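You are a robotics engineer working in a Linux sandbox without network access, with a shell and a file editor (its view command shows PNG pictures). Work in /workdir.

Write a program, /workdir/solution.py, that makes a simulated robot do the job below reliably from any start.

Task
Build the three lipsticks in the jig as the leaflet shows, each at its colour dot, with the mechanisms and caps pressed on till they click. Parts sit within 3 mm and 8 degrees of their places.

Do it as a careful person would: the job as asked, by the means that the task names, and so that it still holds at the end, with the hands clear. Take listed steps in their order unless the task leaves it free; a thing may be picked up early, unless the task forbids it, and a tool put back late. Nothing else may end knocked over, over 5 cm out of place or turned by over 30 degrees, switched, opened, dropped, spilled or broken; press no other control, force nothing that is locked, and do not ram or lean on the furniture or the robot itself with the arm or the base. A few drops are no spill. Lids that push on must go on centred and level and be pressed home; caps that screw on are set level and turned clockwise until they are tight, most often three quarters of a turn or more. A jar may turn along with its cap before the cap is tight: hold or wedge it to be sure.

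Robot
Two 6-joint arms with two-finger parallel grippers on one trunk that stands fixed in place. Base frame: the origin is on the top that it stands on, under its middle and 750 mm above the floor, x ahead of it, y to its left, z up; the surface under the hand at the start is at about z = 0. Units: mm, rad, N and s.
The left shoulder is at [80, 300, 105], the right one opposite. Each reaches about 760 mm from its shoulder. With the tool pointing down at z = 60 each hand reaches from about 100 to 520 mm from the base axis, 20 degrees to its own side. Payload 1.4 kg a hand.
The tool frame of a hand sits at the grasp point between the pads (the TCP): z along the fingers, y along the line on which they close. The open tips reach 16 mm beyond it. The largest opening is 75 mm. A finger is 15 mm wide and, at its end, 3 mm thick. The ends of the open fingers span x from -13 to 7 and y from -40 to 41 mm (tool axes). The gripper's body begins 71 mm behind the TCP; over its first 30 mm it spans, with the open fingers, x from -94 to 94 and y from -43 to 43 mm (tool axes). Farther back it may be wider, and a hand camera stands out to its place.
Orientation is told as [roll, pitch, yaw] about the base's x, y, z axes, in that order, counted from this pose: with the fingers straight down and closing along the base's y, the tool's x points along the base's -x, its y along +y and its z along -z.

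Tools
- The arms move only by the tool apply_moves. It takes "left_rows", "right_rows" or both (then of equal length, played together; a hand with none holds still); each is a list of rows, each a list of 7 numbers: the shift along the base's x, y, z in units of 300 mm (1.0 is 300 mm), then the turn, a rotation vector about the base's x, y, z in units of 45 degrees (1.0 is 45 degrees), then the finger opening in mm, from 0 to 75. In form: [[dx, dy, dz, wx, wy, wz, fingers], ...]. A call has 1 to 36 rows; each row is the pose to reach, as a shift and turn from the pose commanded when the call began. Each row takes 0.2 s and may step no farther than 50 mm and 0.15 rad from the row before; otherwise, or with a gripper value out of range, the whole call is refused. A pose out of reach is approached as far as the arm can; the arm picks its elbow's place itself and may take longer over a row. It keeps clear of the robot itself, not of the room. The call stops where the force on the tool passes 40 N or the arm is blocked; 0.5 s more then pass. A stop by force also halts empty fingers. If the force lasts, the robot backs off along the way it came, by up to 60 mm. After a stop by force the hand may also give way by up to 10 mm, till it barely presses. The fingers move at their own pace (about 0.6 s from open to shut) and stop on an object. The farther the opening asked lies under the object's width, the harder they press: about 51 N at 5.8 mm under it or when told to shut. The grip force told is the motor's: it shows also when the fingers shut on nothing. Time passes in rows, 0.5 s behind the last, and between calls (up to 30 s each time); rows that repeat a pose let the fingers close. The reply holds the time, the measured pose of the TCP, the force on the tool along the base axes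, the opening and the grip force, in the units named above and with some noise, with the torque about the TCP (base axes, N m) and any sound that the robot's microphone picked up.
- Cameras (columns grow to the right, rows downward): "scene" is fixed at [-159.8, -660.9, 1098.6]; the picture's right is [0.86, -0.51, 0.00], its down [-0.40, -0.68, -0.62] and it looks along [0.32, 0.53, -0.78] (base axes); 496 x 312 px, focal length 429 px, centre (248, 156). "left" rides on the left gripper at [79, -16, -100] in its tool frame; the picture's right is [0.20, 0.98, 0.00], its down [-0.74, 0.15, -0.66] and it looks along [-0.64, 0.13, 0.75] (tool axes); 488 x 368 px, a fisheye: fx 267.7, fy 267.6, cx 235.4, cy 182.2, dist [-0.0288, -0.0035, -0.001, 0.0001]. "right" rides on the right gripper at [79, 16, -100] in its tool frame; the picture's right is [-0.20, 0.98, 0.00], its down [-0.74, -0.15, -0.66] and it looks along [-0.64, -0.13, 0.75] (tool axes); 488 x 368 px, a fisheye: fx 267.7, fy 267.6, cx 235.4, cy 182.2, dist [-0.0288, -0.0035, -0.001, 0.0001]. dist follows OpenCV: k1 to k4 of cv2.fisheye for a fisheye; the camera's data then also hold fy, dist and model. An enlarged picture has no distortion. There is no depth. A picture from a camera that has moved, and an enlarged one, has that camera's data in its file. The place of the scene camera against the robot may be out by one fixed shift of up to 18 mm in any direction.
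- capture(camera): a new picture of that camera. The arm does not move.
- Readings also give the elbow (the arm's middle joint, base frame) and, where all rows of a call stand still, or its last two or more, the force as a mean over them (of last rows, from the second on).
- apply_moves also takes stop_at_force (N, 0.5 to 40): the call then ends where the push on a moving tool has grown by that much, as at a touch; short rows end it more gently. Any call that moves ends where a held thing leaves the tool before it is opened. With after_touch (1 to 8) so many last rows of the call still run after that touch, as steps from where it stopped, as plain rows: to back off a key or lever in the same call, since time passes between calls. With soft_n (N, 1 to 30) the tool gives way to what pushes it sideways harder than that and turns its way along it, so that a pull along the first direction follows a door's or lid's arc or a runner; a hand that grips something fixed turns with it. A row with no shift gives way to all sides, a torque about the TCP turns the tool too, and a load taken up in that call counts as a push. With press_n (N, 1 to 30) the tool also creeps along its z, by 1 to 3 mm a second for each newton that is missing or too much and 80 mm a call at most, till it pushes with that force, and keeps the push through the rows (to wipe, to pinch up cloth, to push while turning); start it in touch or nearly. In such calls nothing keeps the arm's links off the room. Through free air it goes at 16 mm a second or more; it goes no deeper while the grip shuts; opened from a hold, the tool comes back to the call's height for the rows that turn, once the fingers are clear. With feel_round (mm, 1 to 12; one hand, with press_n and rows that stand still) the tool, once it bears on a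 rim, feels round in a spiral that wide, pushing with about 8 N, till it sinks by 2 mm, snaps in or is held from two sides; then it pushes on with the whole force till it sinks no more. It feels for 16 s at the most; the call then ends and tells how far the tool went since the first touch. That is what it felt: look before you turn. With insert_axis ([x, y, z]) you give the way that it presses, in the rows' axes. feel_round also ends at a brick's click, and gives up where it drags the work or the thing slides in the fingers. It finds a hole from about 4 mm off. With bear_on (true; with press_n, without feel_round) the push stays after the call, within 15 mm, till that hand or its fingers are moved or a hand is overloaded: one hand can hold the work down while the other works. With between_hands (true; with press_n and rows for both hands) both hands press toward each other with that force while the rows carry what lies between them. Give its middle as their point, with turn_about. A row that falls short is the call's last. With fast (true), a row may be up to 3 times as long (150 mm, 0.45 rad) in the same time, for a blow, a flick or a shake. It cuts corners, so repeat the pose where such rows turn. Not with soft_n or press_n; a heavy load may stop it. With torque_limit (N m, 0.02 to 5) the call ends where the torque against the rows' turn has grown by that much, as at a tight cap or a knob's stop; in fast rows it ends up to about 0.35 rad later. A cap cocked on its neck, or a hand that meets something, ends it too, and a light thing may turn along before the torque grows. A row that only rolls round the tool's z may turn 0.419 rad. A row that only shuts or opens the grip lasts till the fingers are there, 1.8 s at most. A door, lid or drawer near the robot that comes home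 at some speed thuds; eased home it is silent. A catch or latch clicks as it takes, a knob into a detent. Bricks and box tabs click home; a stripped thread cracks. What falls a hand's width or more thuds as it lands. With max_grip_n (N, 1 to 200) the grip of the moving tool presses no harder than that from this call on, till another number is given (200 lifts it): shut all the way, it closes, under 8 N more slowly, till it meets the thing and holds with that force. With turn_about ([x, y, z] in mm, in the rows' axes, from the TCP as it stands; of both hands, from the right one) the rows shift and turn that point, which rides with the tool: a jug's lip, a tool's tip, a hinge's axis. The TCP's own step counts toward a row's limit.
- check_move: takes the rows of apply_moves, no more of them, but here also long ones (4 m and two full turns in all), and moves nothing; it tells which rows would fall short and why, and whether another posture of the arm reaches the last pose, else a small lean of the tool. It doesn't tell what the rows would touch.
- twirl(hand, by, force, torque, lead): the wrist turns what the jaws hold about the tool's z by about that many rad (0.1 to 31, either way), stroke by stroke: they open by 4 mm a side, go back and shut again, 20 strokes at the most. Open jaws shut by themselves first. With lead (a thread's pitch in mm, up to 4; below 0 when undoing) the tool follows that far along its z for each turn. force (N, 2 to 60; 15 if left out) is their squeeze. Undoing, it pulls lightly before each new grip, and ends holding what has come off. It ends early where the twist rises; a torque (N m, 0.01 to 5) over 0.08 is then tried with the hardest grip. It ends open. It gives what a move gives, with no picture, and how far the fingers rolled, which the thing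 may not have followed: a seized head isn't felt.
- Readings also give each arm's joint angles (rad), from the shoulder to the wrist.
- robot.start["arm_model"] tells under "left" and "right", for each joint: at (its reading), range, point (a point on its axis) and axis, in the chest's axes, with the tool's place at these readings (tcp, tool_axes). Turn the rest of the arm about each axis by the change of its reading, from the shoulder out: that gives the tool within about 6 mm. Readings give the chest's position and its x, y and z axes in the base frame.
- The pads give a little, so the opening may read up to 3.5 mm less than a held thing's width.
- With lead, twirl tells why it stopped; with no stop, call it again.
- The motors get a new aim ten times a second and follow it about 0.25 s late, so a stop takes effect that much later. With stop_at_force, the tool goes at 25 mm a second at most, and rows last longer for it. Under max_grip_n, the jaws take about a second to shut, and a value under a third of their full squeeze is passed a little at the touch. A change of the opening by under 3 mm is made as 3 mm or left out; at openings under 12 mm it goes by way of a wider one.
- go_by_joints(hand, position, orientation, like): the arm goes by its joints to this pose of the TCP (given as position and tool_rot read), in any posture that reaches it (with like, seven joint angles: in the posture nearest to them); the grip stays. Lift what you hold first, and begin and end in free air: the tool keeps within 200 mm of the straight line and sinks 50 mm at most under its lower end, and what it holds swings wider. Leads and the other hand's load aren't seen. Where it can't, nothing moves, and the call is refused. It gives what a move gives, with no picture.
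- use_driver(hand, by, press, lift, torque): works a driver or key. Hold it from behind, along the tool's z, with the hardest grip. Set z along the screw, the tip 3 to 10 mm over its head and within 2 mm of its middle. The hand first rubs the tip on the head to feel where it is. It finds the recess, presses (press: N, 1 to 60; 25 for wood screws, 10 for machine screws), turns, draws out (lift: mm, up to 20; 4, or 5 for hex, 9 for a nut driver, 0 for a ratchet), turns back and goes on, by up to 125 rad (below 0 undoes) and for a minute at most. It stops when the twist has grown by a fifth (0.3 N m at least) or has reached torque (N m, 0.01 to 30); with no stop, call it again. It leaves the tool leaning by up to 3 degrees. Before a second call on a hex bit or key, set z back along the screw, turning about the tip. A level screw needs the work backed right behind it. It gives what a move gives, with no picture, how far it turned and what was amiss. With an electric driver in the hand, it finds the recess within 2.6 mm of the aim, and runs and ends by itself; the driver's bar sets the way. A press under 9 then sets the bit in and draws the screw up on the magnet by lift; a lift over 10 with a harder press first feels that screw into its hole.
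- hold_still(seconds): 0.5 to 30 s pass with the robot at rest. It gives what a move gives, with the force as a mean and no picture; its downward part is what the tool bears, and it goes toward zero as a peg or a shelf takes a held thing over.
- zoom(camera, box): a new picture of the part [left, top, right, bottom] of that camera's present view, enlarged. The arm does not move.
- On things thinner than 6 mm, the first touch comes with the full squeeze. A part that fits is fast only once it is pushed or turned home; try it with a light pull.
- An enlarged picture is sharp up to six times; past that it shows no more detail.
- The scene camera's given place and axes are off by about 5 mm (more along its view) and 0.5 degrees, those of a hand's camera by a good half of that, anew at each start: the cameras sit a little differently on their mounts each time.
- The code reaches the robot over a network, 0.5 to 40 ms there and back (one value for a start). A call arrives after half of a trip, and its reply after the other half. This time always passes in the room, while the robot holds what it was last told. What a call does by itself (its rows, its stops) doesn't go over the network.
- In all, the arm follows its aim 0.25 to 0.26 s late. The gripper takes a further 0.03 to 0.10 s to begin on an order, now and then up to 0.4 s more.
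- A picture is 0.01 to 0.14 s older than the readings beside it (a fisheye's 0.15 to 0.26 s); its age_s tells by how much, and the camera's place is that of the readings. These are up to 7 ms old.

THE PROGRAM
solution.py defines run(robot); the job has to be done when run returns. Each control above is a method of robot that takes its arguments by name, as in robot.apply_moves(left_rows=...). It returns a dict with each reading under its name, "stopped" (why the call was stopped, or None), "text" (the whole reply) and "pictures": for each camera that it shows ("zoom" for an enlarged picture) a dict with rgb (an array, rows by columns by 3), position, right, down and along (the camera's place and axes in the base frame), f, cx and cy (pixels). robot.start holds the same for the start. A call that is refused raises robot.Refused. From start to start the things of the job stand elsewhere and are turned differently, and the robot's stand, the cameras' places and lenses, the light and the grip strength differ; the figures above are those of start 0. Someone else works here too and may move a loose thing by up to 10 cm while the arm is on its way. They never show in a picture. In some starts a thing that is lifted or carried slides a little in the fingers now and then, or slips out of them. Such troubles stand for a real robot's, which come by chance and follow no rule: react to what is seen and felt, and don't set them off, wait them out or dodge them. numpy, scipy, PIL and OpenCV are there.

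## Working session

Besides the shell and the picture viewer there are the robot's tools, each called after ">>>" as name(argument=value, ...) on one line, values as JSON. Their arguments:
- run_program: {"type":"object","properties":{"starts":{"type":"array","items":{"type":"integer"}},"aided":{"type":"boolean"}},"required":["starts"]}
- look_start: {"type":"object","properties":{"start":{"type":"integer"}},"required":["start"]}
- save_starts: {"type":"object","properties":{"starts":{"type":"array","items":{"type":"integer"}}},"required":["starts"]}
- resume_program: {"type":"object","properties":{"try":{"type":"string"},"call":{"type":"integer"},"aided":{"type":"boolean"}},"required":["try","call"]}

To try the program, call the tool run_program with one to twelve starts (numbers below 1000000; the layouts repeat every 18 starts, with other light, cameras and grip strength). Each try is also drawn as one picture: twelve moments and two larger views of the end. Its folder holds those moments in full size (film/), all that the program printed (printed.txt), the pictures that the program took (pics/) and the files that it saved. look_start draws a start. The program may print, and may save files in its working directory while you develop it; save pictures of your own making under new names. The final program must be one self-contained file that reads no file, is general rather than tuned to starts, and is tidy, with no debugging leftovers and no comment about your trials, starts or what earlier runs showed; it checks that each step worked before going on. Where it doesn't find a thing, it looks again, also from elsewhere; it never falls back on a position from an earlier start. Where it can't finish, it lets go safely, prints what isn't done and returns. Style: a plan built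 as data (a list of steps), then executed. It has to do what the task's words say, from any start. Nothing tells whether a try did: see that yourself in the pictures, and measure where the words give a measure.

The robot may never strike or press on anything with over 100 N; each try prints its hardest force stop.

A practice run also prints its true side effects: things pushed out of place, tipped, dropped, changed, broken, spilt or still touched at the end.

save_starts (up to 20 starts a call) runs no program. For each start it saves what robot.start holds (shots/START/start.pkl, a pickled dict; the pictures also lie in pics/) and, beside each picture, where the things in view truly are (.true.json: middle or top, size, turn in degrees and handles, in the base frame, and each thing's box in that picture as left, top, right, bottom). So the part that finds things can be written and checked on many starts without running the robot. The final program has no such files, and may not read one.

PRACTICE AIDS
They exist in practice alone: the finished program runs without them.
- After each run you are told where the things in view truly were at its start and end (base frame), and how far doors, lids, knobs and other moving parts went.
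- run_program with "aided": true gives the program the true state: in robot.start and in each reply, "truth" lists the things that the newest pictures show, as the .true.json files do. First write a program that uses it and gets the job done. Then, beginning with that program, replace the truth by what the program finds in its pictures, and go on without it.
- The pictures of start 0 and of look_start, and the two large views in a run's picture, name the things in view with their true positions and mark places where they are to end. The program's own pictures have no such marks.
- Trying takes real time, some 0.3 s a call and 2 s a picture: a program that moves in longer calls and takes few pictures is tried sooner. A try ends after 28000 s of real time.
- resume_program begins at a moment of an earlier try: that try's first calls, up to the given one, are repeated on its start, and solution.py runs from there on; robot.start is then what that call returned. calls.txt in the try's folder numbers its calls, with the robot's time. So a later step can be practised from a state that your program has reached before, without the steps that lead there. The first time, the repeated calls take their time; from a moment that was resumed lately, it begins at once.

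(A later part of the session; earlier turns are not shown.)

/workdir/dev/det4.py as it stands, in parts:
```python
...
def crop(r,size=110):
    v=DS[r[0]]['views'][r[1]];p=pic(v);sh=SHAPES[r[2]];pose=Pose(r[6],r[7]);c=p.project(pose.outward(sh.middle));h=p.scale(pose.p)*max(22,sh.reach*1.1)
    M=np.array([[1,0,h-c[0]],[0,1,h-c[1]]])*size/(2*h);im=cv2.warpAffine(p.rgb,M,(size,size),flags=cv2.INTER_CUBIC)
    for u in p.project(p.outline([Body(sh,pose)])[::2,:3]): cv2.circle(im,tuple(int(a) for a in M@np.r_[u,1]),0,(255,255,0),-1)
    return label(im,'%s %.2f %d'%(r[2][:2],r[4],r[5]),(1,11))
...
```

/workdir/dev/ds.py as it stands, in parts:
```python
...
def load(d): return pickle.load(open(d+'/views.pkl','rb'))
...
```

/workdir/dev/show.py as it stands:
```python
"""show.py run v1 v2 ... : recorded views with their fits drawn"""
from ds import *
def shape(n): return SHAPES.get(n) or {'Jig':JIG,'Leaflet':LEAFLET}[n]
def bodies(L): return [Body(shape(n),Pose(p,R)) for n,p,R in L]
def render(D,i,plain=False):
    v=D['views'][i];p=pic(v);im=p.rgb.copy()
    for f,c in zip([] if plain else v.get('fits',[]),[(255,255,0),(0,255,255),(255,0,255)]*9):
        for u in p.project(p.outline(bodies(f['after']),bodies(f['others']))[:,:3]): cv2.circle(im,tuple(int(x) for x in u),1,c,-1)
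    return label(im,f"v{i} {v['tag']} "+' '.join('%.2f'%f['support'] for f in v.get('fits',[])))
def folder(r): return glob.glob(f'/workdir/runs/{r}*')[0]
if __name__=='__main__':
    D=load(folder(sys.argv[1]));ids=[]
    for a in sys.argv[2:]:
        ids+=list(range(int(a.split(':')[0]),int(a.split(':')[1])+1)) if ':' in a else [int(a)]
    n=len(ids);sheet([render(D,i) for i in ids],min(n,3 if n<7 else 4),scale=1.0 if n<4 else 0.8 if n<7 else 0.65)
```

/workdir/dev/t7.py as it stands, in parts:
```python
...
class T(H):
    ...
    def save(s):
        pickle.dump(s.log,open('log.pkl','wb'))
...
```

```bash
cd /workdir; sed -n '140,216p' runs/021_start7/log.txt | cut -c1-175
```

```text
STEP 4 Step(kind='weight', colour='', dot='black') at call 183
  #184 r x3 ask [ 0.32 -0.57 36.37] got [-0.63  0.68 37.15] F [-1.6 -1.1 -0.1] w 36.3   
  #186 r x3 ask [ -1.04  -1.17 -51.65] got [ -0.2   -0.63 -49.7 ] F [0.6 0.6 0.1] w 36.3   
  #188 r x7 ask [ -0.95  -0.57 -50.79] got [ -1.93  -0.99 -52.72] F [-1.2  0.2 -1.5] w 36.3 {'stop_at_force': 15}  
    v67 pick weight sup 0.88 n 130 px/mm 11.9 moved [-0.27 -0.21 -0.08] [-0.04 -0.08  0.  ] sd [0.12 0.04 0.12]
  #190 r x2 ask [ 1.2   0.2  -9.94] got [ 2.9  -0.29 -8.33] F [0.4 0.3 0.8] w 36.3 {'stop_at_force': 15}  
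  #191 r x2 ask [-1.13  0.35 -1.54] got [-0.77 -0.2  -1.8 ] F [-0.3  0.   0.2] w 36.3 {'stop_at_force': 15}  
    v68 pick weight sup 0.88 n 130 px/mm 12.6 moved [ 0.06 -0.5   0.37] [ 0.05 -0.3  -0.  ] sd [0.12 0.04 0.11]
  #193 r x3 ask [0. 0. 0.] got [-1.08  0.01 -0.99] F [1.5 0.3 1.1] w 16.2   
  #194 r x2 ask [ 0.2   0.01 15.07] got [ 0.01 -0.11 12.93] F [ 0.5 -0.5 -0.2] w 16.2   
    v69 measure_load weight sup 0.24 n 77 px/mm 12.7 moved [-0.94  0.6   1.33] [-0.13 -2.19  0.  ] sd [0.26 0.09 0.26]
    v69 measure_load weight sup 0.91 n 75 px/mm 12.5 moved [ 0.95 -0.04  0.88] [-0.18 -0.64 -0.  ] sd [0.13 0.05 0.12]
  #198 r x3 ask [ -2.27   0.68 -54.63] got [ -1.81  -0.04 -57.67] F [0.8 0.9 0.1] w 16.2   
    v70 measure_load weight sup 0.86 n 77 px/mm 12.5 moved [-0.06  0.02  0.02] [ 0.03  0.03 -0.  ] sd [0.11 0.1  0.13]
    v70 measure_load weight sup 0.86 n 77 px/mm 12.5 moved [-0.06  0.02  0.02] [ 0.03  0.03 -0.  ] sd [0.11 0.1  0.13]
    v71 line_up Jig sup 0.73 n 899 px/mm 2.1 moved [-0.74  1.05  0.28] [-0.17  0.04  0.08] sd [0.07 0.05 0.12]
  #201 r x2 ask [-0.72  1.42 -7.75] got [-0.63  1.13 -6.02] F [0.1 0.  0.3] w 16.2   
  #202 r x2 ask [-0.09  0.18 -7.76] got [-0.23  0.24 -6.1 ] F [ 0.2 -0.2  0.8] w 16.2   
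    v72 measure_load weight sup 0.83 n 77 px/mm 9.6 moved [-0.36 -0.31  0.39] [-0.23  0.14  0.  ] sd [0.11 0.11 0.14]
    v72 measure_load weight sup 0.83 n 77 px/mm 9.6 moved [-0.36 -0.31  0.39] [-0.23  0.14  0.  ] sd [0.11 0.11 0.14]
    v72 fit_stack base sup 0.72 n 138 px/mm 8.1 moved [ 0.34 -0.09 -0.2 ] [-0.    0.03 -0.  ] sd [0.08 0.09 0.13]
  #204 r x2 ask [ 0.45  0.11 -6.27] got [ 0.85  0.65 -4.8 ] F [-0.4  0.3  1. ] w 16.2   
    v73 measure_load weight sup 0.87 n 77 px/mm 9.9 moved [ 0.01  0.14 -0.17] [-0.11  0.02  0.  ] sd [0.1  0.1  0.13]
    v73 measure_load weight sup 0.87 n 77 px/mm 9.9 moved [ 0.01  0.14 -0.17] [-0.11  0.02  0.  ] sd [0.1  0.1  0.13]
    v73 fit_stack base sup 0.74 n 122 px/mm 8.6 moved [ 0.56 -0.15 -0.45] [-0.    0.02 -0.  ] sd [0.08 0.09 0.14]
  #206 r x5 ask [-0.1   0.08 -9.02] got [-0.21 -0.57 -8.08] F [0.1 0.5 2. ] w 16.2   
  #207 r x2 ask [-0.02  0.02 -2.  ] got [-0.1 -0.  -0.1] F [1.  0.9 4.1] w 16.2   
  #208 r x2 ask [-0.02  0.02 -2.  ] got [ 0.1 -0.  -0.1] F [0.1 1.6 4.4] w 16.2   
  #209 r x2 ask [-0.03  0.02 -2.84] got [-0.   -0.01 -0.2 ] F [0.7 0.8 6.8] w 16.2   
  #210 r x3 ask [-0.05  0.04 -4.42] got [-0.6   0.39 -0.31] F [0.2 1.3 8. ] w 16.2   
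  #211 r x4 ask [-0.08  0.06 -6.89] got [ 0.19 -0.42 -0.31] F [-0.2 -0.2  9.2] w 16.2   
  #212 r x3 ask [ 0.23 -0.16 19.06] got [-0.65 -0.14  5.19] F [-0.2  0.1  0. ] w 16.2   
  #213 r x3 ask [1.35 0.62 9.88] got [0.78 0.59 4.22] F [-0.5 -0.7 -0.7] w 16.2   
SETBACK the weight does not go home
  #215 r x2 ask [ 1.42 -0.54 -0.37] got [1.5  0.31 0.21] F [-0.7 -1.5 -0.3] w 16.2   
  #216 r x3 ask [ -0.63  -0.22 -55.69] got [ -0.14  -1.06 -57.57] F [ 0.4  0.9 -0.7] w 16.2   
    v74 measure_load weight sup 0.86 n 75 px/mm 12.5 moved [ 0.11  0.32 -0.21] [ 0.2  -0.08 -0.  ] sd [0.1  0.11 0.13]
    v74 measure_load weight sup 0.86 n 75 px/mm 12.5 moved [ 0.11  0.32 -0.21] [ 0.2  -0.08 -0.  ] sd [0.1  0.11 0.13]
    v75 line_up Jig sup 0.71 n 904 px/mm 2.1 moved [0.6  0.2  0.12] [-0.08  0.03 -0.11] sd [0.08 0.06 0.13]
  #219 r x2 ask [ 0.41  0.36 -8.85] got [ 0.97  0.31 -7.91] F [1.  0.8 0. ] w 16.2   
  #220 r x2 ask [-0.37  0.02 -6.96] got [ 0.16 -0.16 -5.79] F [-0.5 -1.4 -0.5] w 16.2   
    v76 measure_load weight sup 0.80 n 77 px/mm 9.5 moved [-0.35 -0.24  0.34] [-0.12  0.15  0.  ] sd [0.11 0.11 0.13]
    v76 measure_load weight sup 0.80 n 77 px/mm 9.5 moved [-0.35 -0.24  0.34] [-0.12  0.15  0.  ] sd [0.11 0.11 0.13]
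    v76 fit_stack base sup 0.71 n 142 px/mm 8.1 moved [-0.42  0.09 -0.27] [-0.04  0.01  0.  ] sd [0.08 0.09 0.13]
  #222 r x2 ask [-0.56  0.32 -5.79] got [ 0.15  0.55 -5.  ] F [ 1.3  0.  -0.6] w 16.2   
    v77 measure_load weight sup 0.85 n 75 px/mm 9.9 moved [-0.1   0.12 -0.08] [-0.05  0.1   0.  ] sd [0.11 0.1  0.13]
    v77 measure_load weight sup 0.85 n 75 px/mm 9.9 moved [-0.1   0.12 -0.08] [-0.05  0.1   0.  ] sd [0.11 0.1  0.13]
    v77 fit_stack base sup 0.75 n 129 px/mm 8.6 moved [0.13 0.5  0.19] [-0.02  0.01 -0.  ] sd [0.08 0.09 0.13]
  #224 r x2 ask [-0.8   0.34 -0.51] got [-0.96  0.   -1.69] F [-0.9 -1.6 -0.9] w 16.2   
    v78 measure_load weight sup 0.85 n 75 px/mm 10.4 moved [-0.2   0.05  0.14] [ 0.09  0.04 -0.  ] sd [0.11 0.1  0.13]
    v78 measure_load weight sup 0.85 n 75 px/mm 10.4 moved [-0.2   0.05  0.14] [ 0.09  0.04 -0.  ] sd [0.11 0.1  0.13]
    v78 fit_stack base sup 0.78 n 114 px/mm 9.1 moved [-0.61 -0.08  0.17] [-0.05 -0.01  0.  ] sd [0.08 0.09 0.14]
  #226 r x2 ask [-0.39  0.35  1.22] got [-0.4  0.2  0.1] F [-0.2  0.  -1. ] w 16.2   
    v79 measure_load weight sup 0.87 n 75 px/mm 10.3 moved [-0.1   0.12 -0.12] [ 0.02  0.07 -0.  ] sd [0.1  0.1  0.13]
    v79 measure_load weight sup 0.88 n 74 px/mm 10.3 moved [-0.09  0.12 -0.12] [ 0.02  0.05 -0.  ] sd [0.1  0.1  0.13]
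    v79 fit_stack base sup 0.80 n 112 px/mm 9.0 moved [-0.12  0.16 -0.11] [-0.03 -0.01  0.  ] sd [0.08 0.1  0.15]
  #228 r x2 ask [-0.15  0.24  1.14] got [0.69 1.01 1.39] F [-0.4 -1.1 -0.4] w 16.2   
    v80 measure_load weight sup 0.87 n 75 px/mm 9.9 moved [-0.15  0.1   0.08] [ 0.05  0.04 -0.  ] sd [0.1  0.1  0.13]
    v80 measure_load weight sup 0.87 n 75 px/mm 9.9 moved [-0.15  0.1   0.08] [ 0.05  0.04 -0.  ] sd [0.1  0.1  0.13]
    v80 fit_stack base sup 0.78 n 126 px/mm 8.7 moved [0.17 0.11 0.14] [-0.01  0.03 -0.  ] sd [0.08 0.09 0.13]
  #230 r x2 ask [-0.48 -0.39 -0.19] got [0. 0. 0.] F [-0.4 -0.1 -0.9] w 16.2   
    v81 measure_load weight sup 0.87 n 75 px/mm 10.0 moved [-0.12  0.09 -0.12] [ 0.    0.13 -0.  ] sd [0.11 0.1  0.13]
    v81 measure_load weight sup 0.88 n 73 px/mm 9.9 moved [-0.02  0.14 -0.22] [-0.04  0.04 -0.  ] sd [0.1  0.1  0.13]
    v81 fit_stack base sup 0.76 n 125 px/mm 8.7 moved [ 0.14  0.03 -0.23] [-0.03 -0.01  0.  ] sd [0.08 0.09 0.14]
  #232 r x2 ask [-0.48 -0.39 -0.21] got [-0.48 -0.92 -1.68] F [0.9 1.4 0.4] w 16.2   
    v82 measure_load weight sup 0.85 n 75 px/mm 10.3 moved [-0.1   0.12 -0.03] [ 0.12  0.13 -0.  ] sd [0.11 0.1  0.13]
    v82 measure_load weight sup 0.85 n 75 px/mm 10.3 moved [-0.1   0.12 -0.03] [ 0.12  0.13 -0.  ] sd [0.11 0.1  0.13]
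    v82 fit_stack base sup 0.78 n 109 px/mm 9.1 moved [ 0.19 -0.5   0.41] [-0.    0.03 -0.  ] sd [0.08 0.1  0.16]
  #234 r x3 ask [-0.07  0.05 -5.87] got [-1.05  0.16 -3.9 ] F [0.8 0.  1. ] w 16.2   
  #235 r x2 ask [-0.02  0.02 -2.  ] got [ 0.01  0.29 -1.2 ] F [1.4 0.6 1. ] w 16.2   
  #236 r x2 ask [-0.02  0.02 -2.  ] got [ 0.2  -0.2  -0.09] F [1.1 0.7 2.7] w 16.2   
  #237 r x2 ask [-0.03  0.02 -2.8 ] got [ 0.2 -0.  -0.2] F [1.1 3.  5.1] w 16.2   
  #238 r x2 ask [ 0.1  -0.07  8.27] got [-1.   -1.18  0.62] F [ 0.6  0.  -1. ] w 16.2   
  #239 r x3 ask [0. 0. 0.] got [0.19 0.79 0.18] F [ 0.5 -0.6  0.4] w 36.3   
  #240 r x5 ask [ 0.47 -0.47 45.02] got [-0.27  0.24 43.66] F [-0.1 -0.2 -0.9] w 36.3   
    v83 fit_stack base sup 0.81 n 201 px/mm 9.2 moved [-0.23 -0.43 -0.07] [ 0.01 -0.02  0.  ] sd [0.08 0.09 0.13]
    v83 check_top weight sup 0.67 n 37 px/mm 9.2 moved [ 1.07 -0.5  -0.11] [ 0.18 -0.05  0.  ] sd [0.28 0.28 0.58]
```

```bash
cd /workdir; sed -n '268,322p;445,490p' runs/021_start7/log.txt | cut -c1-175
```

```text
    v99 measure_load mechanism sup 0.83 n 226 px/mm 6.4 moved [-0.11 -0.02  0.12] [-0.04 -0.05  0.  ] sd [0.04 0.05 0.07]
    v99 measure_load mechanism sup 0.83 n 226 px/mm 6.4 moved [-0.11 -0.02  0.12] [-0.04 -0.05  0.  ] sd [0.04 0.05 0.07]
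    v100 line_up Jig sup 0.66 n 678 px/mm 2.9 moved [-0.33  0.46  0.31] [-0.17  0.5   0.32] sd [0.11 0.07 0.24]
  #289 r x2 ask [ -1.47   0.02 -10.49] got [ -2.98  -0.7  -12.84] F [1.4 2.8 1. ] w 15.6   
  #290 r x2 ask [ 0.89  0.37 -3.68] got [ 1.62  0.37 -2.51] F [0.9 0.6 0.7] w 15.6   
    v101 measure_load mechanism sup 0.82 n 224 px/mm 5.3 moved [-0.08  0.07 -0.1 ] [-0.07  0.04  0.  ] sd [0.05 0.06 0.09]
    v101 measure_load mechanism sup 0.82 n 224 px/mm 5.3 moved [-0.08  0.07 -0.1 ] [-0.07  0.04  0.  ] sd [0.05 0.06 0.09]
    v101 fit_stack base sup 0.66 n 177 px/mm 4.7 moved [ 0.12  0.25 -0.71] [-0.09 -0.    0.  ] sd [0.1  0.15 0.23]
  #292 r x2 ask [-0.1   0.36 -5.78] got [-0.62 -0.1  -7.81] F [-1.2 -1.5 -1.2] w 15.6   
    v102 measure_load mechanism sup 0.83 n 226 px/mm 5.7 moved [-0.11  0.04  0.04] [ 0.02  0.01 -0.  ] sd [0.04 0.05 0.08]
    v102 measure_load mechanism sup 0.83 n 226 px/mm 5.7 moved [-0.11  0.04  0.04] [ 0.02  0.01 -0.  ] sd [0.04 0.05 0.08]
    v102 fit_stack base sup 0.67 n 147 px/mm 5.1 moved [-0.57  0.05  0.22] [-0.03 -0.07  0.  ] sd [0.1  0.15 0.21]
  #294 r x2 ask [-0.06  0.62  2.22] got [-0.04  1.13  3.48] F [0.2 0.  0.6] w 15.6   
    v103 measure_load mechanism sup 0.83 n 226 px/mm 5.4 moved [-0.16  0.05  0.06] [ 0.01  0.03 -0.  ] sd [0.05 0.06 0.08]
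    v103 measure_load mechanism sup 0.83 n 226 px/mm 5.4 moved [-0.16  0.05  0.06] [ 0.01  0.03 -0.  ] sd [0.05 0.06 0.08]
    v103 fit_stack base sup 0.67 n 171 px/mm 4.9 moved [ 0.08 -0.19 -0.16] [-0.08 -0.01  0.  ] sd [0.1  0.14 0.22]
  #296 r x5 ask [-0.09  0.12 -8.99] got [ 1.24  2.51 -5.26] F [1.5 0.8 2.9] w 15.6   
  #297 r x5 ask [-0.09  0.12 -9.  ] got [-0.01  0.94 -1.35] F [-1.  -2.3  2.8] w 15.6   
  #298 r x5 ask [-0.1   0.11 -9.  ] got [ 0.39 -0.23 -0.51] F [ 0.7 -1.1  7.8] w 15.6   
  #299 r x5 ask [-0.1   0.11 -9.01] got [-0.2  -0.43 -0.61] F [-1.6 -1.  10.3] w 15.6   
  #300 r x4 ask [ 0.31 -0.37 29.27] got [-1.19 -2.57  3.41] F [-0.9 -1.1 -0.5] w 15.6   
  #301 r x3 ask [-0.15 -0.4  10.28] got [-0.91  0.35 11.02] F [-0.6 -1.2  0. ] w 15.6   
SETBACK the mechanism does not go home
  #302 r x3 ask [ 0.35 -0.62 39.2 ] got [-0.75  0.58 38.25] F [-0.1 -0.4  0.3] w 15.6   
  #303 r x2 ask [ 2.02 -2.74  1.07] got [ 1.52 -1.72 -1.97] F [0.5 0.6 0.1] w 15.6   
  #304 r x2 ask [  0.29  -0.64 -22.85] got [  0.82  -0.86 -23.9 ] F [0.4 1.5 0.6] w 15.6   
    v104 measure_load mechanism sup 0.81 n 223 px/mm 6.4 moved [-0.17  0.13  0.01] [ 0.12  0.04 -0.  ] sd [0.04 0.05 0.07]
    v104 measure_load mechanism sup 0.81 n 223 px/mm 6.4 moved [-0.17  0.13  0.01] [ 0.12  0.04 -0.  ] sd [0.04 0.05 0.07]
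    v105 line_up Jig sup 0.68 n 665 px/mm 2.9 moved [ 0.86 -0.51  0.06] [-0.15  0.75 -0.09] sd [0.11 0.07 0.23]
  #307 r x2 ask [  1.61  -0.27 -10.15] got [  0.8   -0.75 -10.5 ] F [ 0.7  1.  -0.2] w 15.6   
  #308 r x2 ask [ 0.44  0.27 -5.64] got [ 0.43 -0.06 -3.71] F [ 0.5 -0.7  0.4] w 15.6   
    v106 measure_load mechanism sup 0.83 n 224 px/mm 5.3 moved [-0.17  0.14 -0.08] [-0.    0.16  0.  ] sd [0.05 0.06 0.09]
    v106 measure_load mechanism sup 0.83 n 224 px/mm 5.3 moved [-0.17  0.14 -0.08] [-0.    0.16  0.  ] sd [0.05 0.06 0.09]
    v106 fit_stack base sup 0.70 n 177 px/mm 4.7 moved [ 0.57  1.02 -0.46] [-0.01 -0.13  0.  ] sd [0.11 0.15 0.23]
  #310 r x2 ask [ 0.32  0.87 -6.31] got [ 0.47  0.8  -6.83] F [0.1 0.9 0.7] w 15.6   
    v107 measure_load mechanism sup 0.83 n 226 px/mm 5.6 moved [-0.13  0.11 -0.09] [ 0.07  0.1  -0.  ] sd [0.04 0.05 0.08]
    v107 measure_load mechanism sup 0.83 n 226 px/mm 5.6 moved [-0.13  0.11 -0.09] [ 0.07  0.1  -0.  ] sd [0.04 0.05 0.08]
    v107 fit_stack base sup 0.67 n 155 px/mm 5.0 moved [ 0.07 -0.05 -0.17] [-0.05 -0.09  0.  ] sd [0.1  0.14 0.21]
  #312 r x5 ask [-0.09  0.12 -8.99] got [-0.62 -0.51 -7.91] F [ 0.5  0.5 -0.4] w 15.6   
  #313 r x4 ask [-0.07  0.09 -6.66] got [ 0.26 -0.08 -5.9 ] F [0.2 1.5 0.5] w 15.6   
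  #314 r x2 ask [-0.02  0.03 -2.  ] got [-0.18 -0.02 -1.6 ] F [-0.3  0.6  0.9] w 15.6   
  #315 r x2 ask [ 0.03 -0.04  3.25] got [ 0.09 -0.09  1.  ] F [ 0.5  0.2 -0.2] w 15.6   
  #316 r x3 ask [-0.03  0.04 -3.16] got [ 0.31 -0.01 -1.  ] F [0.6 1.9 0.6] w 15.6   
  #317 r x2 ask [-0.02  0.03 -2.17] got [-0.1   0.09 -0.4 ] F [-0.2  0.2  1.8] w 15.6   
  #318 r x2 ask [-0.02  0.03 -2.36] got [-0.21 -0.22 -0.2 ] F [0.2 1.7 2.5] w 15.6   
  #319 r x3 ask [-0.04  0.05 -3.65] got [-0.31 -0.12 -0.21] F [-0.4  0.1  3.5] w 15.6   
  #320 r x3 ask [-0.06  0.07 -5.72] got [-0.11  0.08 -0.31] F [-0.7 -0.5  5.1] w 15.6   
  #321 r x4 ask [-0.1   0.11 -8.97] got [-0.1  -0.03 -0.71] F [-0.1  0.6  9.1] w 15.6   
  #322 r x5 ask [-0.1   0.1  -9.02] got [-0.2  -0.33 -0.81] F [-0.4  0.  12.1] w 15.6   
  #323 r x5 ask [-0.1   0.1  -9.02] got [ 0.1   0.96 -1.24] F [-1.7 -1.9 14.2] w 15.6   heard: snap
  #324 r x5 ask [ 0.45 -0.47 40.18] got [1.04 0.39 8.95] F [-0.7 -0.6  0.2] w 15.6   
  #325 r x3 ask [0. 0. 0.] got [-0.1 -0.1 -0.3] F [-0.5 -0.2 -0.2] w 34.5   
  #326 r x5 ask [ 0.42 -0.65 44.89] got [ 0.1  -1.59 42.14] F [-0.9  1.1  0. ] w 34.5   
    v108 fit_stack base sup 0.72 n 73 px/mm 5.9 moved [-0.36 -1.03 -0.02] [-0.11 -0.14  0.  ] sd [0.09 0.13 0.25]
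    v108 check_top mechanism sup 0.80 n 250 px/mm 6.2 moved [-0.26 -0.45  1.18] [ 0.18 -0.58  0.  ] sd [0.05 0.06 0.13]
    v138 fit_stack base sup 0.78 n 176 px/mm 5.5 moved [ 0.48  0.47 -0.19] [-0.08 -0.06 -0.  ] sd [0.1  0.07 0.17]
  #433 l x2 ask [0.85 1.01 1.11] got [0.1 0.5 0.1] F [ 0.3  0.5 -0.4] w 10.2   
    v139 measure_load bullet sup 0.69 n 83 px/mm 7.2 moved [-0.08  0.16  0.25] [-0.38  0.38  0.  ] sd [0.15 0.1  0.25]
    v139 measure_load bullet sup 0.69 n 82 px/mm 7.1 moved [-0.01  0.12  0.14] [-0.35  0.43  0.  ] sd [0.15 0.1  0.25]
    v139 fit_stack base sup 0.81 n 173 px/mm 5.6 moved [0.05 0.22 0.3 ] [-0.02 -0.04 -0.  ] sd [0.09 0.07 0.16]
  #435 l x2 ask [0.82 0.69 1.05] got [0.69 1.03 0.82] F [ 0.3 -0.5  0.1] w 10.2   
    v140 measure_load bullet sup 0.70 n 83 px/mm 7.1 moved [-0.14  0.2   0.31] [-0.4   0.15 -0.  ] sd [0.14 0.09 0.24]
    v140 measure_load bullet sup 0.72 n 83 px/mm 7.1 moved [-0.5   0.44  0.9 ] [-0.49 -0.13 -0.01] sd [0.13 0.09 0.22]
    v140 fit_stack base sup 0.80 n 173 px/mm 5.5 moved [-0.03 -0.03  0.05] [-0.02 -0.03 -0.  ] sd [0.09 0.07 0.17]
  #437 l x2 ask [ 0.68 -0.49 -0.53] got [ 0.2   0.01 -0.  ] F [-1.1  0.1  0.2] w 10.2   
    v141 measure_load bullet sup 0.74 n 82 px/mm 7.1 moved [ 0.04 -0.06 -0.12] [-0.2   0.17 -0.  ] sd [0.13 0.09 0.22]
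    v141 measure_load bullet sup 0.74 n 82 px/mm 7.1 moved [ 0.04 -0.06 -0.12] [-0.2   0.17 -0.  ] sd [0.13 0.09 0.22]
    v141 fit_stack base sup 0.80 n 171 px/mm 5.4 moved [ 0.13 -0.15 -0.2 ] [-0.02 -0.01 -0.  ] sd [0.1  0.07 0.17]
  #439 l x5 ask [-0.12 -0.05 -9.01] got [ 1.99 -0.55 -6.54] F [ 0.  -1.4  0.8] w 10.2   
  #440 l x5 ask [-0.13 -0.04 -9.01] got [-0.26  0.05 -9.79] F [ 0.4 -0.8 -0.4] w 10.2   
  #441 l x4 ask [-0.09 -0.03 -6.36] got [ 0.07 -0.18 -4.88] F [ 0.5 -0.1  0.1] w 10.2   
  #442 l x2 ask [-0.03 -0.01 -2.  ] got [ 0.22  0.11 -1.2 ] F [-0.7  0.2  0.7] w 10.2   
  #443 l x2 ask [0.07 0.02 4.95] got [-0.33  0.09  2.28] F [-0.9  0.3 -0.7] w 10.2   
  #444 l x5 ask [-1.3   0.63 26.25] got [-1.26  0.64 26.14] F [ 0.2  0.9 -0.2] w 10.2   
SETBACK the pink bullet does not go home
  #445 l x2 ask [ 0.17  0.06 11.89] got [-0.26  0.23 12.11] F [-1.   0.4  0.5] w 10.2   
  #446 l x2 ask [ 0.52 -0.23  1.91] got [ 0.51 -0.16  2.22] F [-0.4 -0.2 -0.9] w 9.9   
    v142 measure_load bullet sup 0.83 n 83 px/mm 9.2 moved [ 0.48 -0.18 -0.62] [ 0.11  0.28 -0.  ] sd [0.12 0.08 0.2 ]
    v142 measure_load bullet sup 0.83 n 83 px/mm 9.2 moved [ 0.48 -0.18 -0.62] [ 0.11  0.28 -0.  ] sd [0.12 0.08 0.2 ]
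    v143 line_up Jig sup 0.71 n 1222 px/mm 1.6 moved [ 0.76 -0.03 -0.12] [ 0.28 -0.09  0.22] sd [0.11 0.15 0.21]
  #449 l x2 ask [ -0.35  -0.31 -10.59] got [ -0.48   0.53 -10.4 ] F [ 1.4 -0.9  1. ] w 9.9   
  #450 l x2 ask [ 0.08 -0.5  -6.19] got [ 0.59 -0.96 -6.29] F [ 0.3 -0.8  1.4] w 9.9   
    v144 measure_load bullet sup 0.74 n 78 px/mm 6.8 moved [ 0.33 -0.   -0.35] [-0.02  0.26  0.  ] sd [0.14 0.09 0.23]
    v144 measure_load bullet sup 0.73 n 82 px/mm 6.8 moved [ 0.27  0.04 -0.26] [-0.03  0.24  0.  ] sd [0.14 0.09 0.23]
    v144 fit_stack base sup 0.77 n 187 px/mm 5.2 moved [-0.21 -1.29 -0.02] [-0.08 -0.14 -0.  ] sd [0.1  0.07 0.17]
  #452 l x2 ask [-0.7  -0.45 -3.61] got [-1.05 -0.09 -3.88] F [-1.4  0.5 -0.4] w 9.9   
    v145 measure_load bullet sup 0.74 n 78 px/mm 7.1 moved [ 0.17  0.12 -0.07] [-0.15  0.19  0.  ] sd [0.14 0.1  0.24]
    v145 measure_load bullet sup 0.76 n 82 px/mm 7.1 moved [-0.39  0.5   0.82] [-0.26 -0.17 -0.  ] sd [0.13 0.09 0.22]
    v145 fit_stack base sup 0.82 n 172 px/mm 5.5 moved [-0.22 -0.25  0.23] [-0.05 -0.07 -0.  ] sd [0.09 0.07 0.16]
  #454 l x2 ask [ 0.28 -1.1  -0.26] got [-0.   -0.01  0.  ] F [-0.8 -0.4  0.2] w 9.9   
    v146 measure_load bullet sup 0.76 n 82 px/mm 7.1 moved [ 0.38 -0.1  -0.42] [-0.09  0.14 -0.  ] sd [0.14 0.09 0.22]
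    v146 measure_load bullet sup 0.76 n 82 px/mm 7.1 moved [-0.    0.15  0.2 ] [-0.22 -0.11 -0.  ] sd [0.13 0.09 0.22]
    v146 fit_stack base sup 0.83 n 172 px/mm 5.5 moved [0.01 0.09 0.17] [-0.01 -0.05 -0.  ] sd [0.09 0.07 0.16]
  #456 l x5 ask [-0.12 -0.05 -9.01] got [ 1.4  -2.27 -7.58] F [ 0.1 -0.2  0.9] w 9.9   
  #457 l x5 ask [-0.13 -0.04 -9.01] got [ -0.74   0.75 -11.11] F [0.6 0.1 0.7] w 9.9   
  #458 l x3 ask [-0.04 -0.01 -3.07] got [ 0.13 -0.39 -1.99] F [-0.5 -0.9  0.2] w 9.9   
  #459 l x2 ask [-0.03 -0.01 -2.  ] got [ 0.02  0.11 -1.49] F [-0.5  0.1  0. ] w 9.9   
  #460 l x3 ask [0. 0. 0.] got [ 0.12  0.1  -1.52] F [ 0.4  0.8 -0.1] w 30.0   
  #461 l x5 ask [ 0.64  0.23 45.06] got [-0.    0.88 43.88] F [1.1 0.3 0. ] w 30.0   
    v147 fit_stack base sup 0.82 n 299 px/mm 6.1 moved [0.12 1.12 0.38] [-0.    0.01  0.  ] sd [0.06 0.05 0.15]
    v147 check_top bullet sup 0.74 n 41 px/mm 6.8 moved [ 0.63 -0.86 -0.71] [0.34 0.61 0.01] sd [0.33 0.21 0.38]
```

```bash
cd /workdir; sed -n '596,606p;768,790p' runs/021_start7/log.txt | cut -c1-175; cd dev; export OMP_NUM_THREADS=1 OPENBLAS_NUM_THREADS=1; python show.py 021 108 179 188 218 219 220
```

```text
  #549 l x5 ask [-0.13 -0.04 -9.02] got [ 0.12  0.14 -7.99] F [-0.3  1.   0.3] w 22.5   
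  #550 l x5 ask [-0.13 -0.04 -9.02] got [-0.08  0.04 -8.57] F [ 0.  -0.7  1.2] w 22.5   
  #551 l x5 ask [-0.14 -0.03 -9.03] got [ -0.65   0.33 -10.1 ] F [-0.9 -0.1  0.4] w 22.5   
  #552 l x5 ask [-0.14 -0.03 -9.03] got [ 0.04 -0.37 -8.88] F [-0.8  0.   1.3] w 22.5   
  #553 l x3 ask [-0.07 -0.01 -4.04] got [ 0.25 -0.09 -3.38] F [ 0.3  0.9 -0.7] w 22.5   
  #554 l x2 ask [-0.04 -0.01 -2.21] got [ 0.01 -0.3  -1.  ] F [ 0.  -0.2  2.2] w 22.5   
  #555 l x2 ask [0.1  0.02 5.9 ] got [-0.82  0.58  1.57] F [-0.5  0.1 -0.2] w 22.5   
  #556 l x3 ask [0. 0. 0.] got [ 0.89 -0.09  0.8 ] F [ 0.2 -0.2 -0.2] w 42.6   
  #557 l x5 ask [ 0.69  0.18 45.14] got [-0.95  0.62 43.02] F [ 0.3  0.1 -1.3] w 42.6   
    v179 fit_stack base sup 0.85 n 189 px/mm 8.1 moved [-0.38 -0.41  0.25] [ 0.05 -0.01  0.  ] sd [0.07 0.04 0.17]
    v179 check_top collar sup 0.56 n 136 px/mm 9.1 moved [0.18 0.31 2.35] [ 0.05  0.32 -0.  ] sd [0.12 0.06 0.23]
STEP 17 Step(kind='cap', colour='teal', dot='teal') at call 701
  #702 l x2 ask [ 0.24  0.14 17.58] got [ 0.34  0.06 19.26] F [-0.6  0.  -1.6] w 41.7   
  #704 l x3 ask [ -3.43   3.26 -53.52] got [ -3.01   4.96 -54.16] F [ 1.6  0.1 -0.3] w 41.7   
SETBACK the teal cap is not where it was seen
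  #706 l x3 ask [ 0.62 -0.03 53.12] got [-2.08 -0.27 51.4 ] F [ 0.4 -0.9  0. ] w 41.7   
  #707 l x2 ask [-16.45   8.97   1.77] got [-15.05   7.93   4.35] F [ 0.  -0.9  0.6] w 41.7   
  #708 l x3 ask [ -2.18   1.22 -55.07] got [ -0.99   1.98 -52.57] F [ 1.1 -0.9  1.3] w 41.7   
SETBACK the teal cap is not where it was seen
  #710 l x3 ask [ 0.61 -0.04 49.93] got [-0.52  0.66 43.79] F [-0.6 -0.2  0.1] w 41.7   
  #711 l x3 ask [-39.33  20.67   6.48] got [-38.63  20.28   7.68] F [-0.1  0.6  0.8] w 41.7   
  #712 l x3 ask [ -1.72   0.86 -53.96] got [ -0.62  -0.2  -51.33] F [-2.1  0.2 -1. ] w 41.7   
  #714 l x4 ask [ -0.72   0.99 -22.8 ] got [ -1.6    1.62 -21.75] F [ 0.6 -0.2  0.7] w 41.7 {'stop_at_force': 15}  
    v221 pick cap sup 0.77 n 187 px/mm 7.7 moved [ 0.98 -0.2   0.26] [ 0.19 -0.13 -0.  ] sd [0.07 0.02 0.08]
  #716 l x5 ask [  1.63  -0.76 -32.91] got [  0.26   0.25 -32.66] F [0.  0.  0.9] w 41.7 {'stop_at_force': 15}  
  #717 l x2 ask [ 1.36 -0.74 -0.1 ] got [ 0.05 -0.34 -1.8 ] F [-0.2  1.2 -0.7] w 41.7 {'stop_at_force': 15}  
  #718 l x2 ask [ 1.37 -0.53  1.7 ] got [ 2.27 -1.09  1.61] F [0.  0.4 0.2] w 41.7 {'stop_at_force': 15}  
    v222 pick cap sup 0.80 n 180 px/mm 7.7 moved [ 0.28 -0.59  0.45] [ 0.19 -0.13  0.  ] sd [0.06 0.02 0.05]
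  #720 l x3 ask [0. 0. 0.] got [-0.   0.1  0. ] F [-0.2 -0.4  0.1] w 22.8   
  #721 l x2 ask [ 0.28 -0.02 15.11] got [ 0.38 -0.29 12.91] F [ 0.   0.7 -0.4] w 22.8   
    v223 measure_load cap sup 0.80 n 126 px/mm 7.7 moved [ 0.03  0.06 -0.05] [ 0.06 -0.15 -0.  ] sd [0.06 0.03 0.05]
    v223 measure_load cap sup 0.80 n 126 px/mm 7.7 moved [ 0.03  0.06 -0.05] [ 0.06 -0.15 -0.  ] sd [0.06 0.03 0.05]
    v224 measure_load cap sup 0.86 n 124 px/mm 7.8 moved [-1.22  1.84  0.02] [-0.17 -0.06 -0.  ] sd [0.04 0.04 0.05]
    v224 measure_load cap sup 0.87 n 126 px/mm 7.8 moved [-1.22  1.84  0.02] [-0.17 -0.05 -0.  ] sd [0.04 0.04 0.05]
```

View /tmp/m.png

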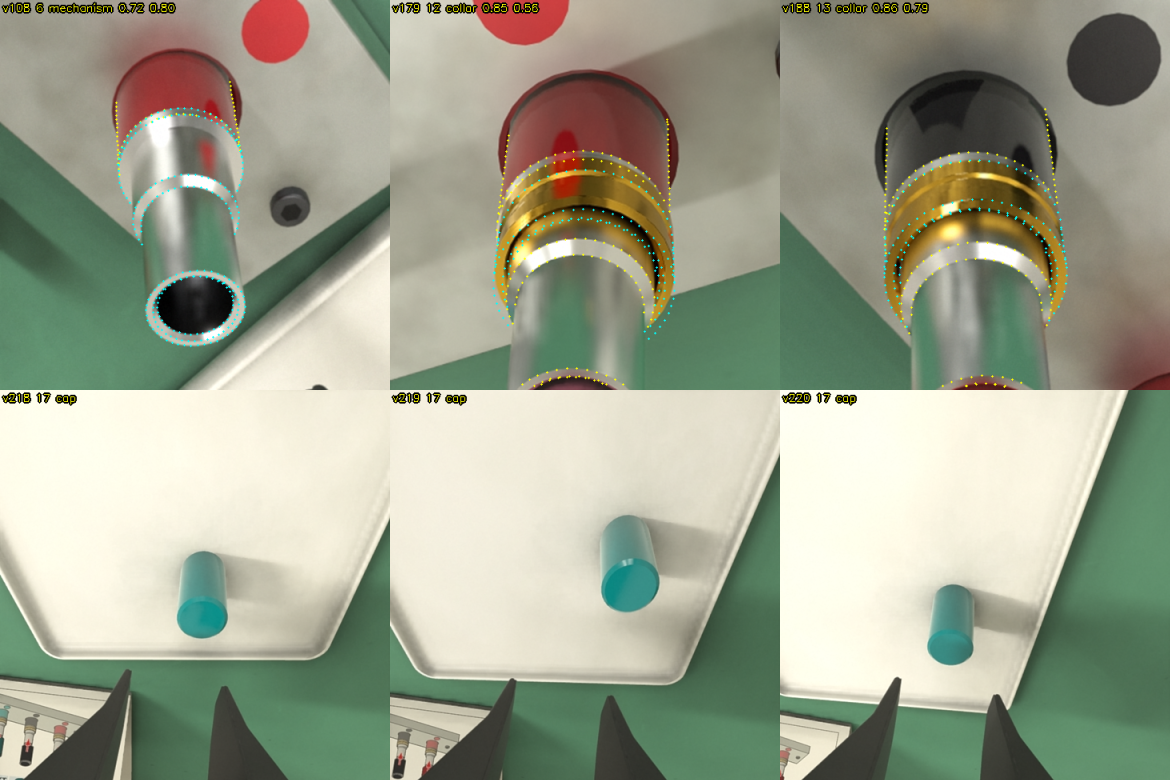

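```bash
cd /workdir; python - <<'E'
from PIL import Image
import glob
ims=[]
for s,box in [(16,(40,40,220,260)),(12,(40,40,220,260)),(1,(40,40,220,260))]:
    i=Image.open(f'shots/{s}/pics/'+[f for f in sorted(__import__('os').listdir(f'shots/{s}/pics')) if 'scene' in f and f.endswith('png')][0]).crop(box).resize((450,550),Image.LANCZOS);ims.append(i)
M=Image.new('RGB',(1350,550))
for k,i in enumerate(ims): M.paste(i,(450*k,0))
M.save('/tmp/m.png')
import pickle
S=pickle.load(open('shots/16/start.pkl','rb'));print(S['arm_model']['left'])
E
cat tab.py | head -20; python tab.py | cut -c1-260 | head -60
```

```text
{'at': [-1.08647, 0.37036, 0.0, 1.43309, 1.3282, 1.57848, -1.08158], 'range': [[-2.58309, 3.01942], [-1.53589, 2.05949], [0.0, 0.0], [0.03491, 3.05433], [-1.53589, 1.53589], [0.03491, 3.10669], [-2.05949, 2.05949]], 'point': [[60.0, 300.0, -40.9], [69.3, 317.7, 0.0], [69.3, 317.7, 0.0], [113.8, 402.2, 246.1], [231.3, 625.5, 248.1], [250.0, 661.1, 174.5], [231.5, 626.6, 138.8]], 'axis': [[0.0, 0.0, -1.0], [-0.8849, 0.4657, 0.0], [0.0, 0.0, 0.0], [-0.8849, 0.4657, 0.0], [-0.8849, 0.4657, 0.0], [0.4657, 0.8849, 0.01], [0.0022, -0.0125, 0.9999]], 'slides': [False, False, False, False, False, False, False], 'tcp': [187.3, 628.0, 7.9], 'tool_axes': [[-1.0, -0.0048, 0.0021], [-0.0048, 0.9999, 0.0125], [-0.0022, 0.0125, -0.9999]]}
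import json,pickle,numpy as np
for s in range(18):
    st=pickle.load(open(f'shots/{s}/start.pkl','rb'))
    T={}
    for c in ['scene','left','right']:
        for t in json.load(open(f'shots/{s}/pics/000_{c}.true.json'))['things']:
            T[(t['name'],tuple(t['centre']))]=t
    p=st['pictures']['scene']
    print(s,'cam',p['position'],'f',p['f'],p['rgb'].shape,'L',st['left_position'],'R',st['right_position'], st['pictures']['left']['f'],st['pictures']['left']['rgb'].shape)
    print('   ','; '.join(f"{k[0].replace('lipstick ','').replace('dummy ','').replace('silver ','').replace('steel ','').replace('gold ','')} {int(k[1][0])},{int(k[1][1])}" for k in sorted(T)))
print(st.keys())
0 cam [-159.8 -660.9 1098.6] f 428.6 (312, 496, 3) L [397.6, 297.0, 105.6] R [398.5, -297.5, 125.5] 267.7 (368, 488, 3)
    black base 270,206; black cap 375,332; collar 322,269; collar 342,-332; collar 357,-221; pink bullet 173,22; purple bullet 104,-56; red bullet 342,87; red base 263,261; red cap 389,220; mechanism 409,-285; mechanism 416,-229; weight 282,-324; weight 290,-2
1 cam [-217.1 -461.2  749.6] f 428.6 (312, 496, 3) L [397.8, 297.1, 112.7] R [398.5, -297.0, 119.5] 267.7 (368, 488, 3)
    black base 199,446; black cap 282,588; collar 191,39; collar 217,-71; collar 240,517; pink bullet 380,346; purple bullet 336,321; red bullet 154,296; red base 183,500; red cap 314,481; mechanism 250,52; mechanism 263,-2; weight 133,25; weight 146,-30; weig
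2 cam [ -48.5 -798.5  517.3] f 428.6 (312, 496, 3) L [397.0, 297.1, 125.5] R [397.4, -297.2, 120.9] 267.7 (368, 488, 3)
    black base 209,90; black cap 303,224; collar 256,157; collar 312,-245; collar 329,-355; pink bullet 419,-45; purple bullet 334,-102; red base 197,145; red cap 326,115; mechanism 371,-236; mechanism 380,-291; mechanism 388,-346; weight 253,-254; weight 261,
3 cam [-104.7 -312.4  849.4] f 424.5 (312, 496, 3) L [397.5, 296.6, 114.4] R [397.3, -296.6, 121.1] 267.7 (368, 488, 3)
    black base 227,340; black cap 386,381; collar 307,361; collar 331,-253; collar 333,-141; pink bullet 344,104; purple bullet 296,-39; red bullet 340,-42; red base 254,389; red cap 332,283; mechanism 392,-198; mechanism 393,-142; weight 271,-252; weight 272,
4 cam [-38.5 112.1 949.3] f 312.9 (312, 496, 3) L [398.6, 297.3, 118.4] R [398.2, -296.9, 120.9] 267.7 (368, 488, 3)
    black base 217,164; black cap 340,273; collar 279,219; collar 313,-375; collar 315,-263; pink bullet 234,-113; red bullet 423,49; red base 219,220; red cap 337,161; mechanism 373,-376; mechanism 374,-320; mechanism 375,-264; weight 253,-374; weight 254,-31
5 cam [-102.   345.9  808. ] f 359.3 (312, 496, 3) L [396.1, 296.8, 113.7] R [398.2, -296.8, 120.3] 267.7 (368, 488, 3)
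    black base 286,136; black cap 431,212; collar 335,-401; collar 339,-289; collar 359,174; pink bullet 200,-169; purple bullet 110,159; red bullet 441,-134; red base 301,190; red cap 402,104; mechanism 397,-347; mechanism 399,-291; weight 275,-399; weight 27
6 cam [-297.  -663.8 1055.6] f 428.6 (312, 496, 3) L [397.1, 296.9, 104.3] R [398.3, -297.3, 118.7] 267.7 (368, 488, 3)
    black base 203,134; black cap 333,235; collar 268,184; collar 334,-380; collar 349,-269; pink bullet 333,-190; purple bullet 410,86; red bullet 138,-63; red base 209,190; red cap 323,123; mechanism 401,-332; mechanism 408,-277; weight 275,-372; weight 282,
7 cam [-18.5 -34.5 961.3] f 428.6 (312, 496, 3) L [396.4, 297.1, 114.1] R [397.9, -297.1, 121.2] 267.7 (368, 488, 3)
    black base 258,199; black cap 359,329; collar 309,264; collar 315,-186; collar 317,-298; pink bullet 340,46; purple bullet 90,-11; red bullet 339,88; red base 249,255; red cap 377,218; mechanism 375,-185; mechanism 376,-241; weight 255,-187; weight 256,-24
8 cam [-254.7 -533.  1078.9] f 428.6 (312, 496, 3) L [396.9, 296.9, 111.8] R [398.2, -297.4, 119.0] 267.7 (368, 488, 3)
    black base 240,221; black cap 374,314; collar 225,-261; collar 279,-163; collar 307,267; pink bullet 335,-56; purple bullet 483,244; red bullet 449,214; red base 248,276; red cap 359,204; mechanism 277,-290; mechanism 304,-241; mechanism 331,-192; weight 1
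9 cam [-53.4   5.1 928.2] f 428.6 (312, 496, 3) L [397.0, 296.6, 120.2] R [397.9, -297.1, 124.5] 267.7 (368, 488, 3)
    black base 284,204; black cap 384,334; collar 271,-267; collar 296,-158; collar 334,269; pink bullet 183,29; purple bullet 171,271; red bullet 346,117; red base 275,259; red cap 402,224; mechanism 342,-226; mechanism 355,-171; weight 213,-253; weight 225,-
10 cam [ -7.8 -97.4 958.4] f 428.6 (312, 496, 3) L [397.3, 297.0, 113.6] R [397.8, -297.5, 120.2] 267.7 (368, 488, 3)
    black base 252,239; black cap 382,339; collar 317,289; collar 328,-159; collar 339,-271; pink bullet 156,-33; purple bullet 177,92; red bullet 97,150; red base 257,295; red cap 371,228; mechanism 388,-153; mechanism 393,-209; weight 268,-165; weight 274,-2
11 cam [  4.5 113.4 946.1] f 428.6 (312, 496, 3) L [397.8, 297.5, 116.2] R [397.2, -297.0, 121.7] 267.7 (368, 488, 3)
    black base 319,137; black cap 462,217; collar 269,-264; collar 311,-368; collar 391,177; pink bullet 379,6; purple bullet 191,-32; red bullet 226,207; red base 332,192; red cap 436,109; mechanism 324,-241; mechanism 345,-293; weight 213,-287; weight 234,-3
12 cam [-269.7 -528.2  646. ] f 397.9 (312, 496, 3) L [398.3, 296.9, 116.2] R [397.6, -297.3, 120.9] 267.7 (368, 488, 3)
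    black cap 286,526; collar 205,-50; collar 206,509; collar 246,54; pink bullet 153,263; purple bullet 337,204; red bullet 406,396; red cap 229,430; mechanism 260,-72; mechanism 281,-20; mechanism 302,32; weight 149,-28; weight 169,24; weight 190,76; teal ba
13 cam [-160.5 -793.9  599.9] f 428.6 (312, 496, 3) L [396.5, 296.7, 105.0] R [398.2, -297.3, 123.3] 267.7 (368, 488, 3)
    black base 179,-11; black cap 243,140; collar 211,65; collar 324,-470; collar 325,-358; pink bullet 338,-213; red bullet 194,-293; red base 156,40; red cap 289,38; mechanism 384,-471; mechanism 384,-415; mechanism 385,-359; weight 264,-470; weight 264,-414
14 cam [-291.7  481.7  598.8] f 428.6 (312, 496, 3) L [397.4, 296.8, 114.2] R [397.2, -297.7, 121.6] 267.7 (368, 488, 3)
    black base 250,219; black cap 378,322; collar 286,-139; collar 291,-251; collar 314,271; pink bullet 398,145; purple bullet 53,144; red bullet 156,-186; red base 254,275; red cap 369,210; mechanism 346,-137; mechanism 349,-193; weight 226,-142; weight 229,
15 cam [-206.5  364.9  858.9] f 371.4 (312, 496, 3) L [396.5, 296.9, 117.8] R [398.0, -297.0, 125.1] 267.7 (368, 488, 3)
    black base 217,125; black cap 311,260; collar 264,-272; collar 264,192; collar 273,-383; pink bullet 340,-75; purple bullet 479,-425; red bullet 405,-259; red base 205,180; red cap 334,150; mechanism 324,-267; mechanism 328,-322; weight 204,-277; weight 20
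16 cam [-146.5 -257.8  948.9] f 428.6 (312, 496, 3) L [187.4, 628.0, 112.9] R [397.8, -296.9, 121.4] 267.7 (368, 488, 3)
    black base 167,420; black cap 264,552; collar 215,486; collar 354,-83; collar 368,28; pink bullet 79,3; purple bullet 133,268; red bullet 457,411; red base 156,475; red cap 285,442; mechanism 421,-35; mechanism 428,21; weight 294,-75; weight 302,-19; weigh
17 cam [-751.8 -971.6 1043.6] f 428.6 (312, 496, 3) L [396.5, 297.6, 114.3] R [397.7, -296.9, 120.9] 267.7 (368, 488, 3)
    black base 204,171; black cap 346,253; collar 275,212; collar 311,-252; collar 315,-364; pink bullet 501,-350; red base 217,225; red cap 321,144; mechanism 371,-250; mechanism 373,-306; mechanism 375,-362; weight 251,-254; weight 253,-310; weight 255,-366;
dict_keys(['stopped', 'text', 'clock', 'left_position', 'left_tool_rot', 'left_wrist_force', 'left_moment', 'left_width', 'left_grasp_force', 'left_joint angles', 'left_elbow', 'right_position', 'right_tool_rot', 'right_wrist_force', 'right_moment', 'right_wid
```

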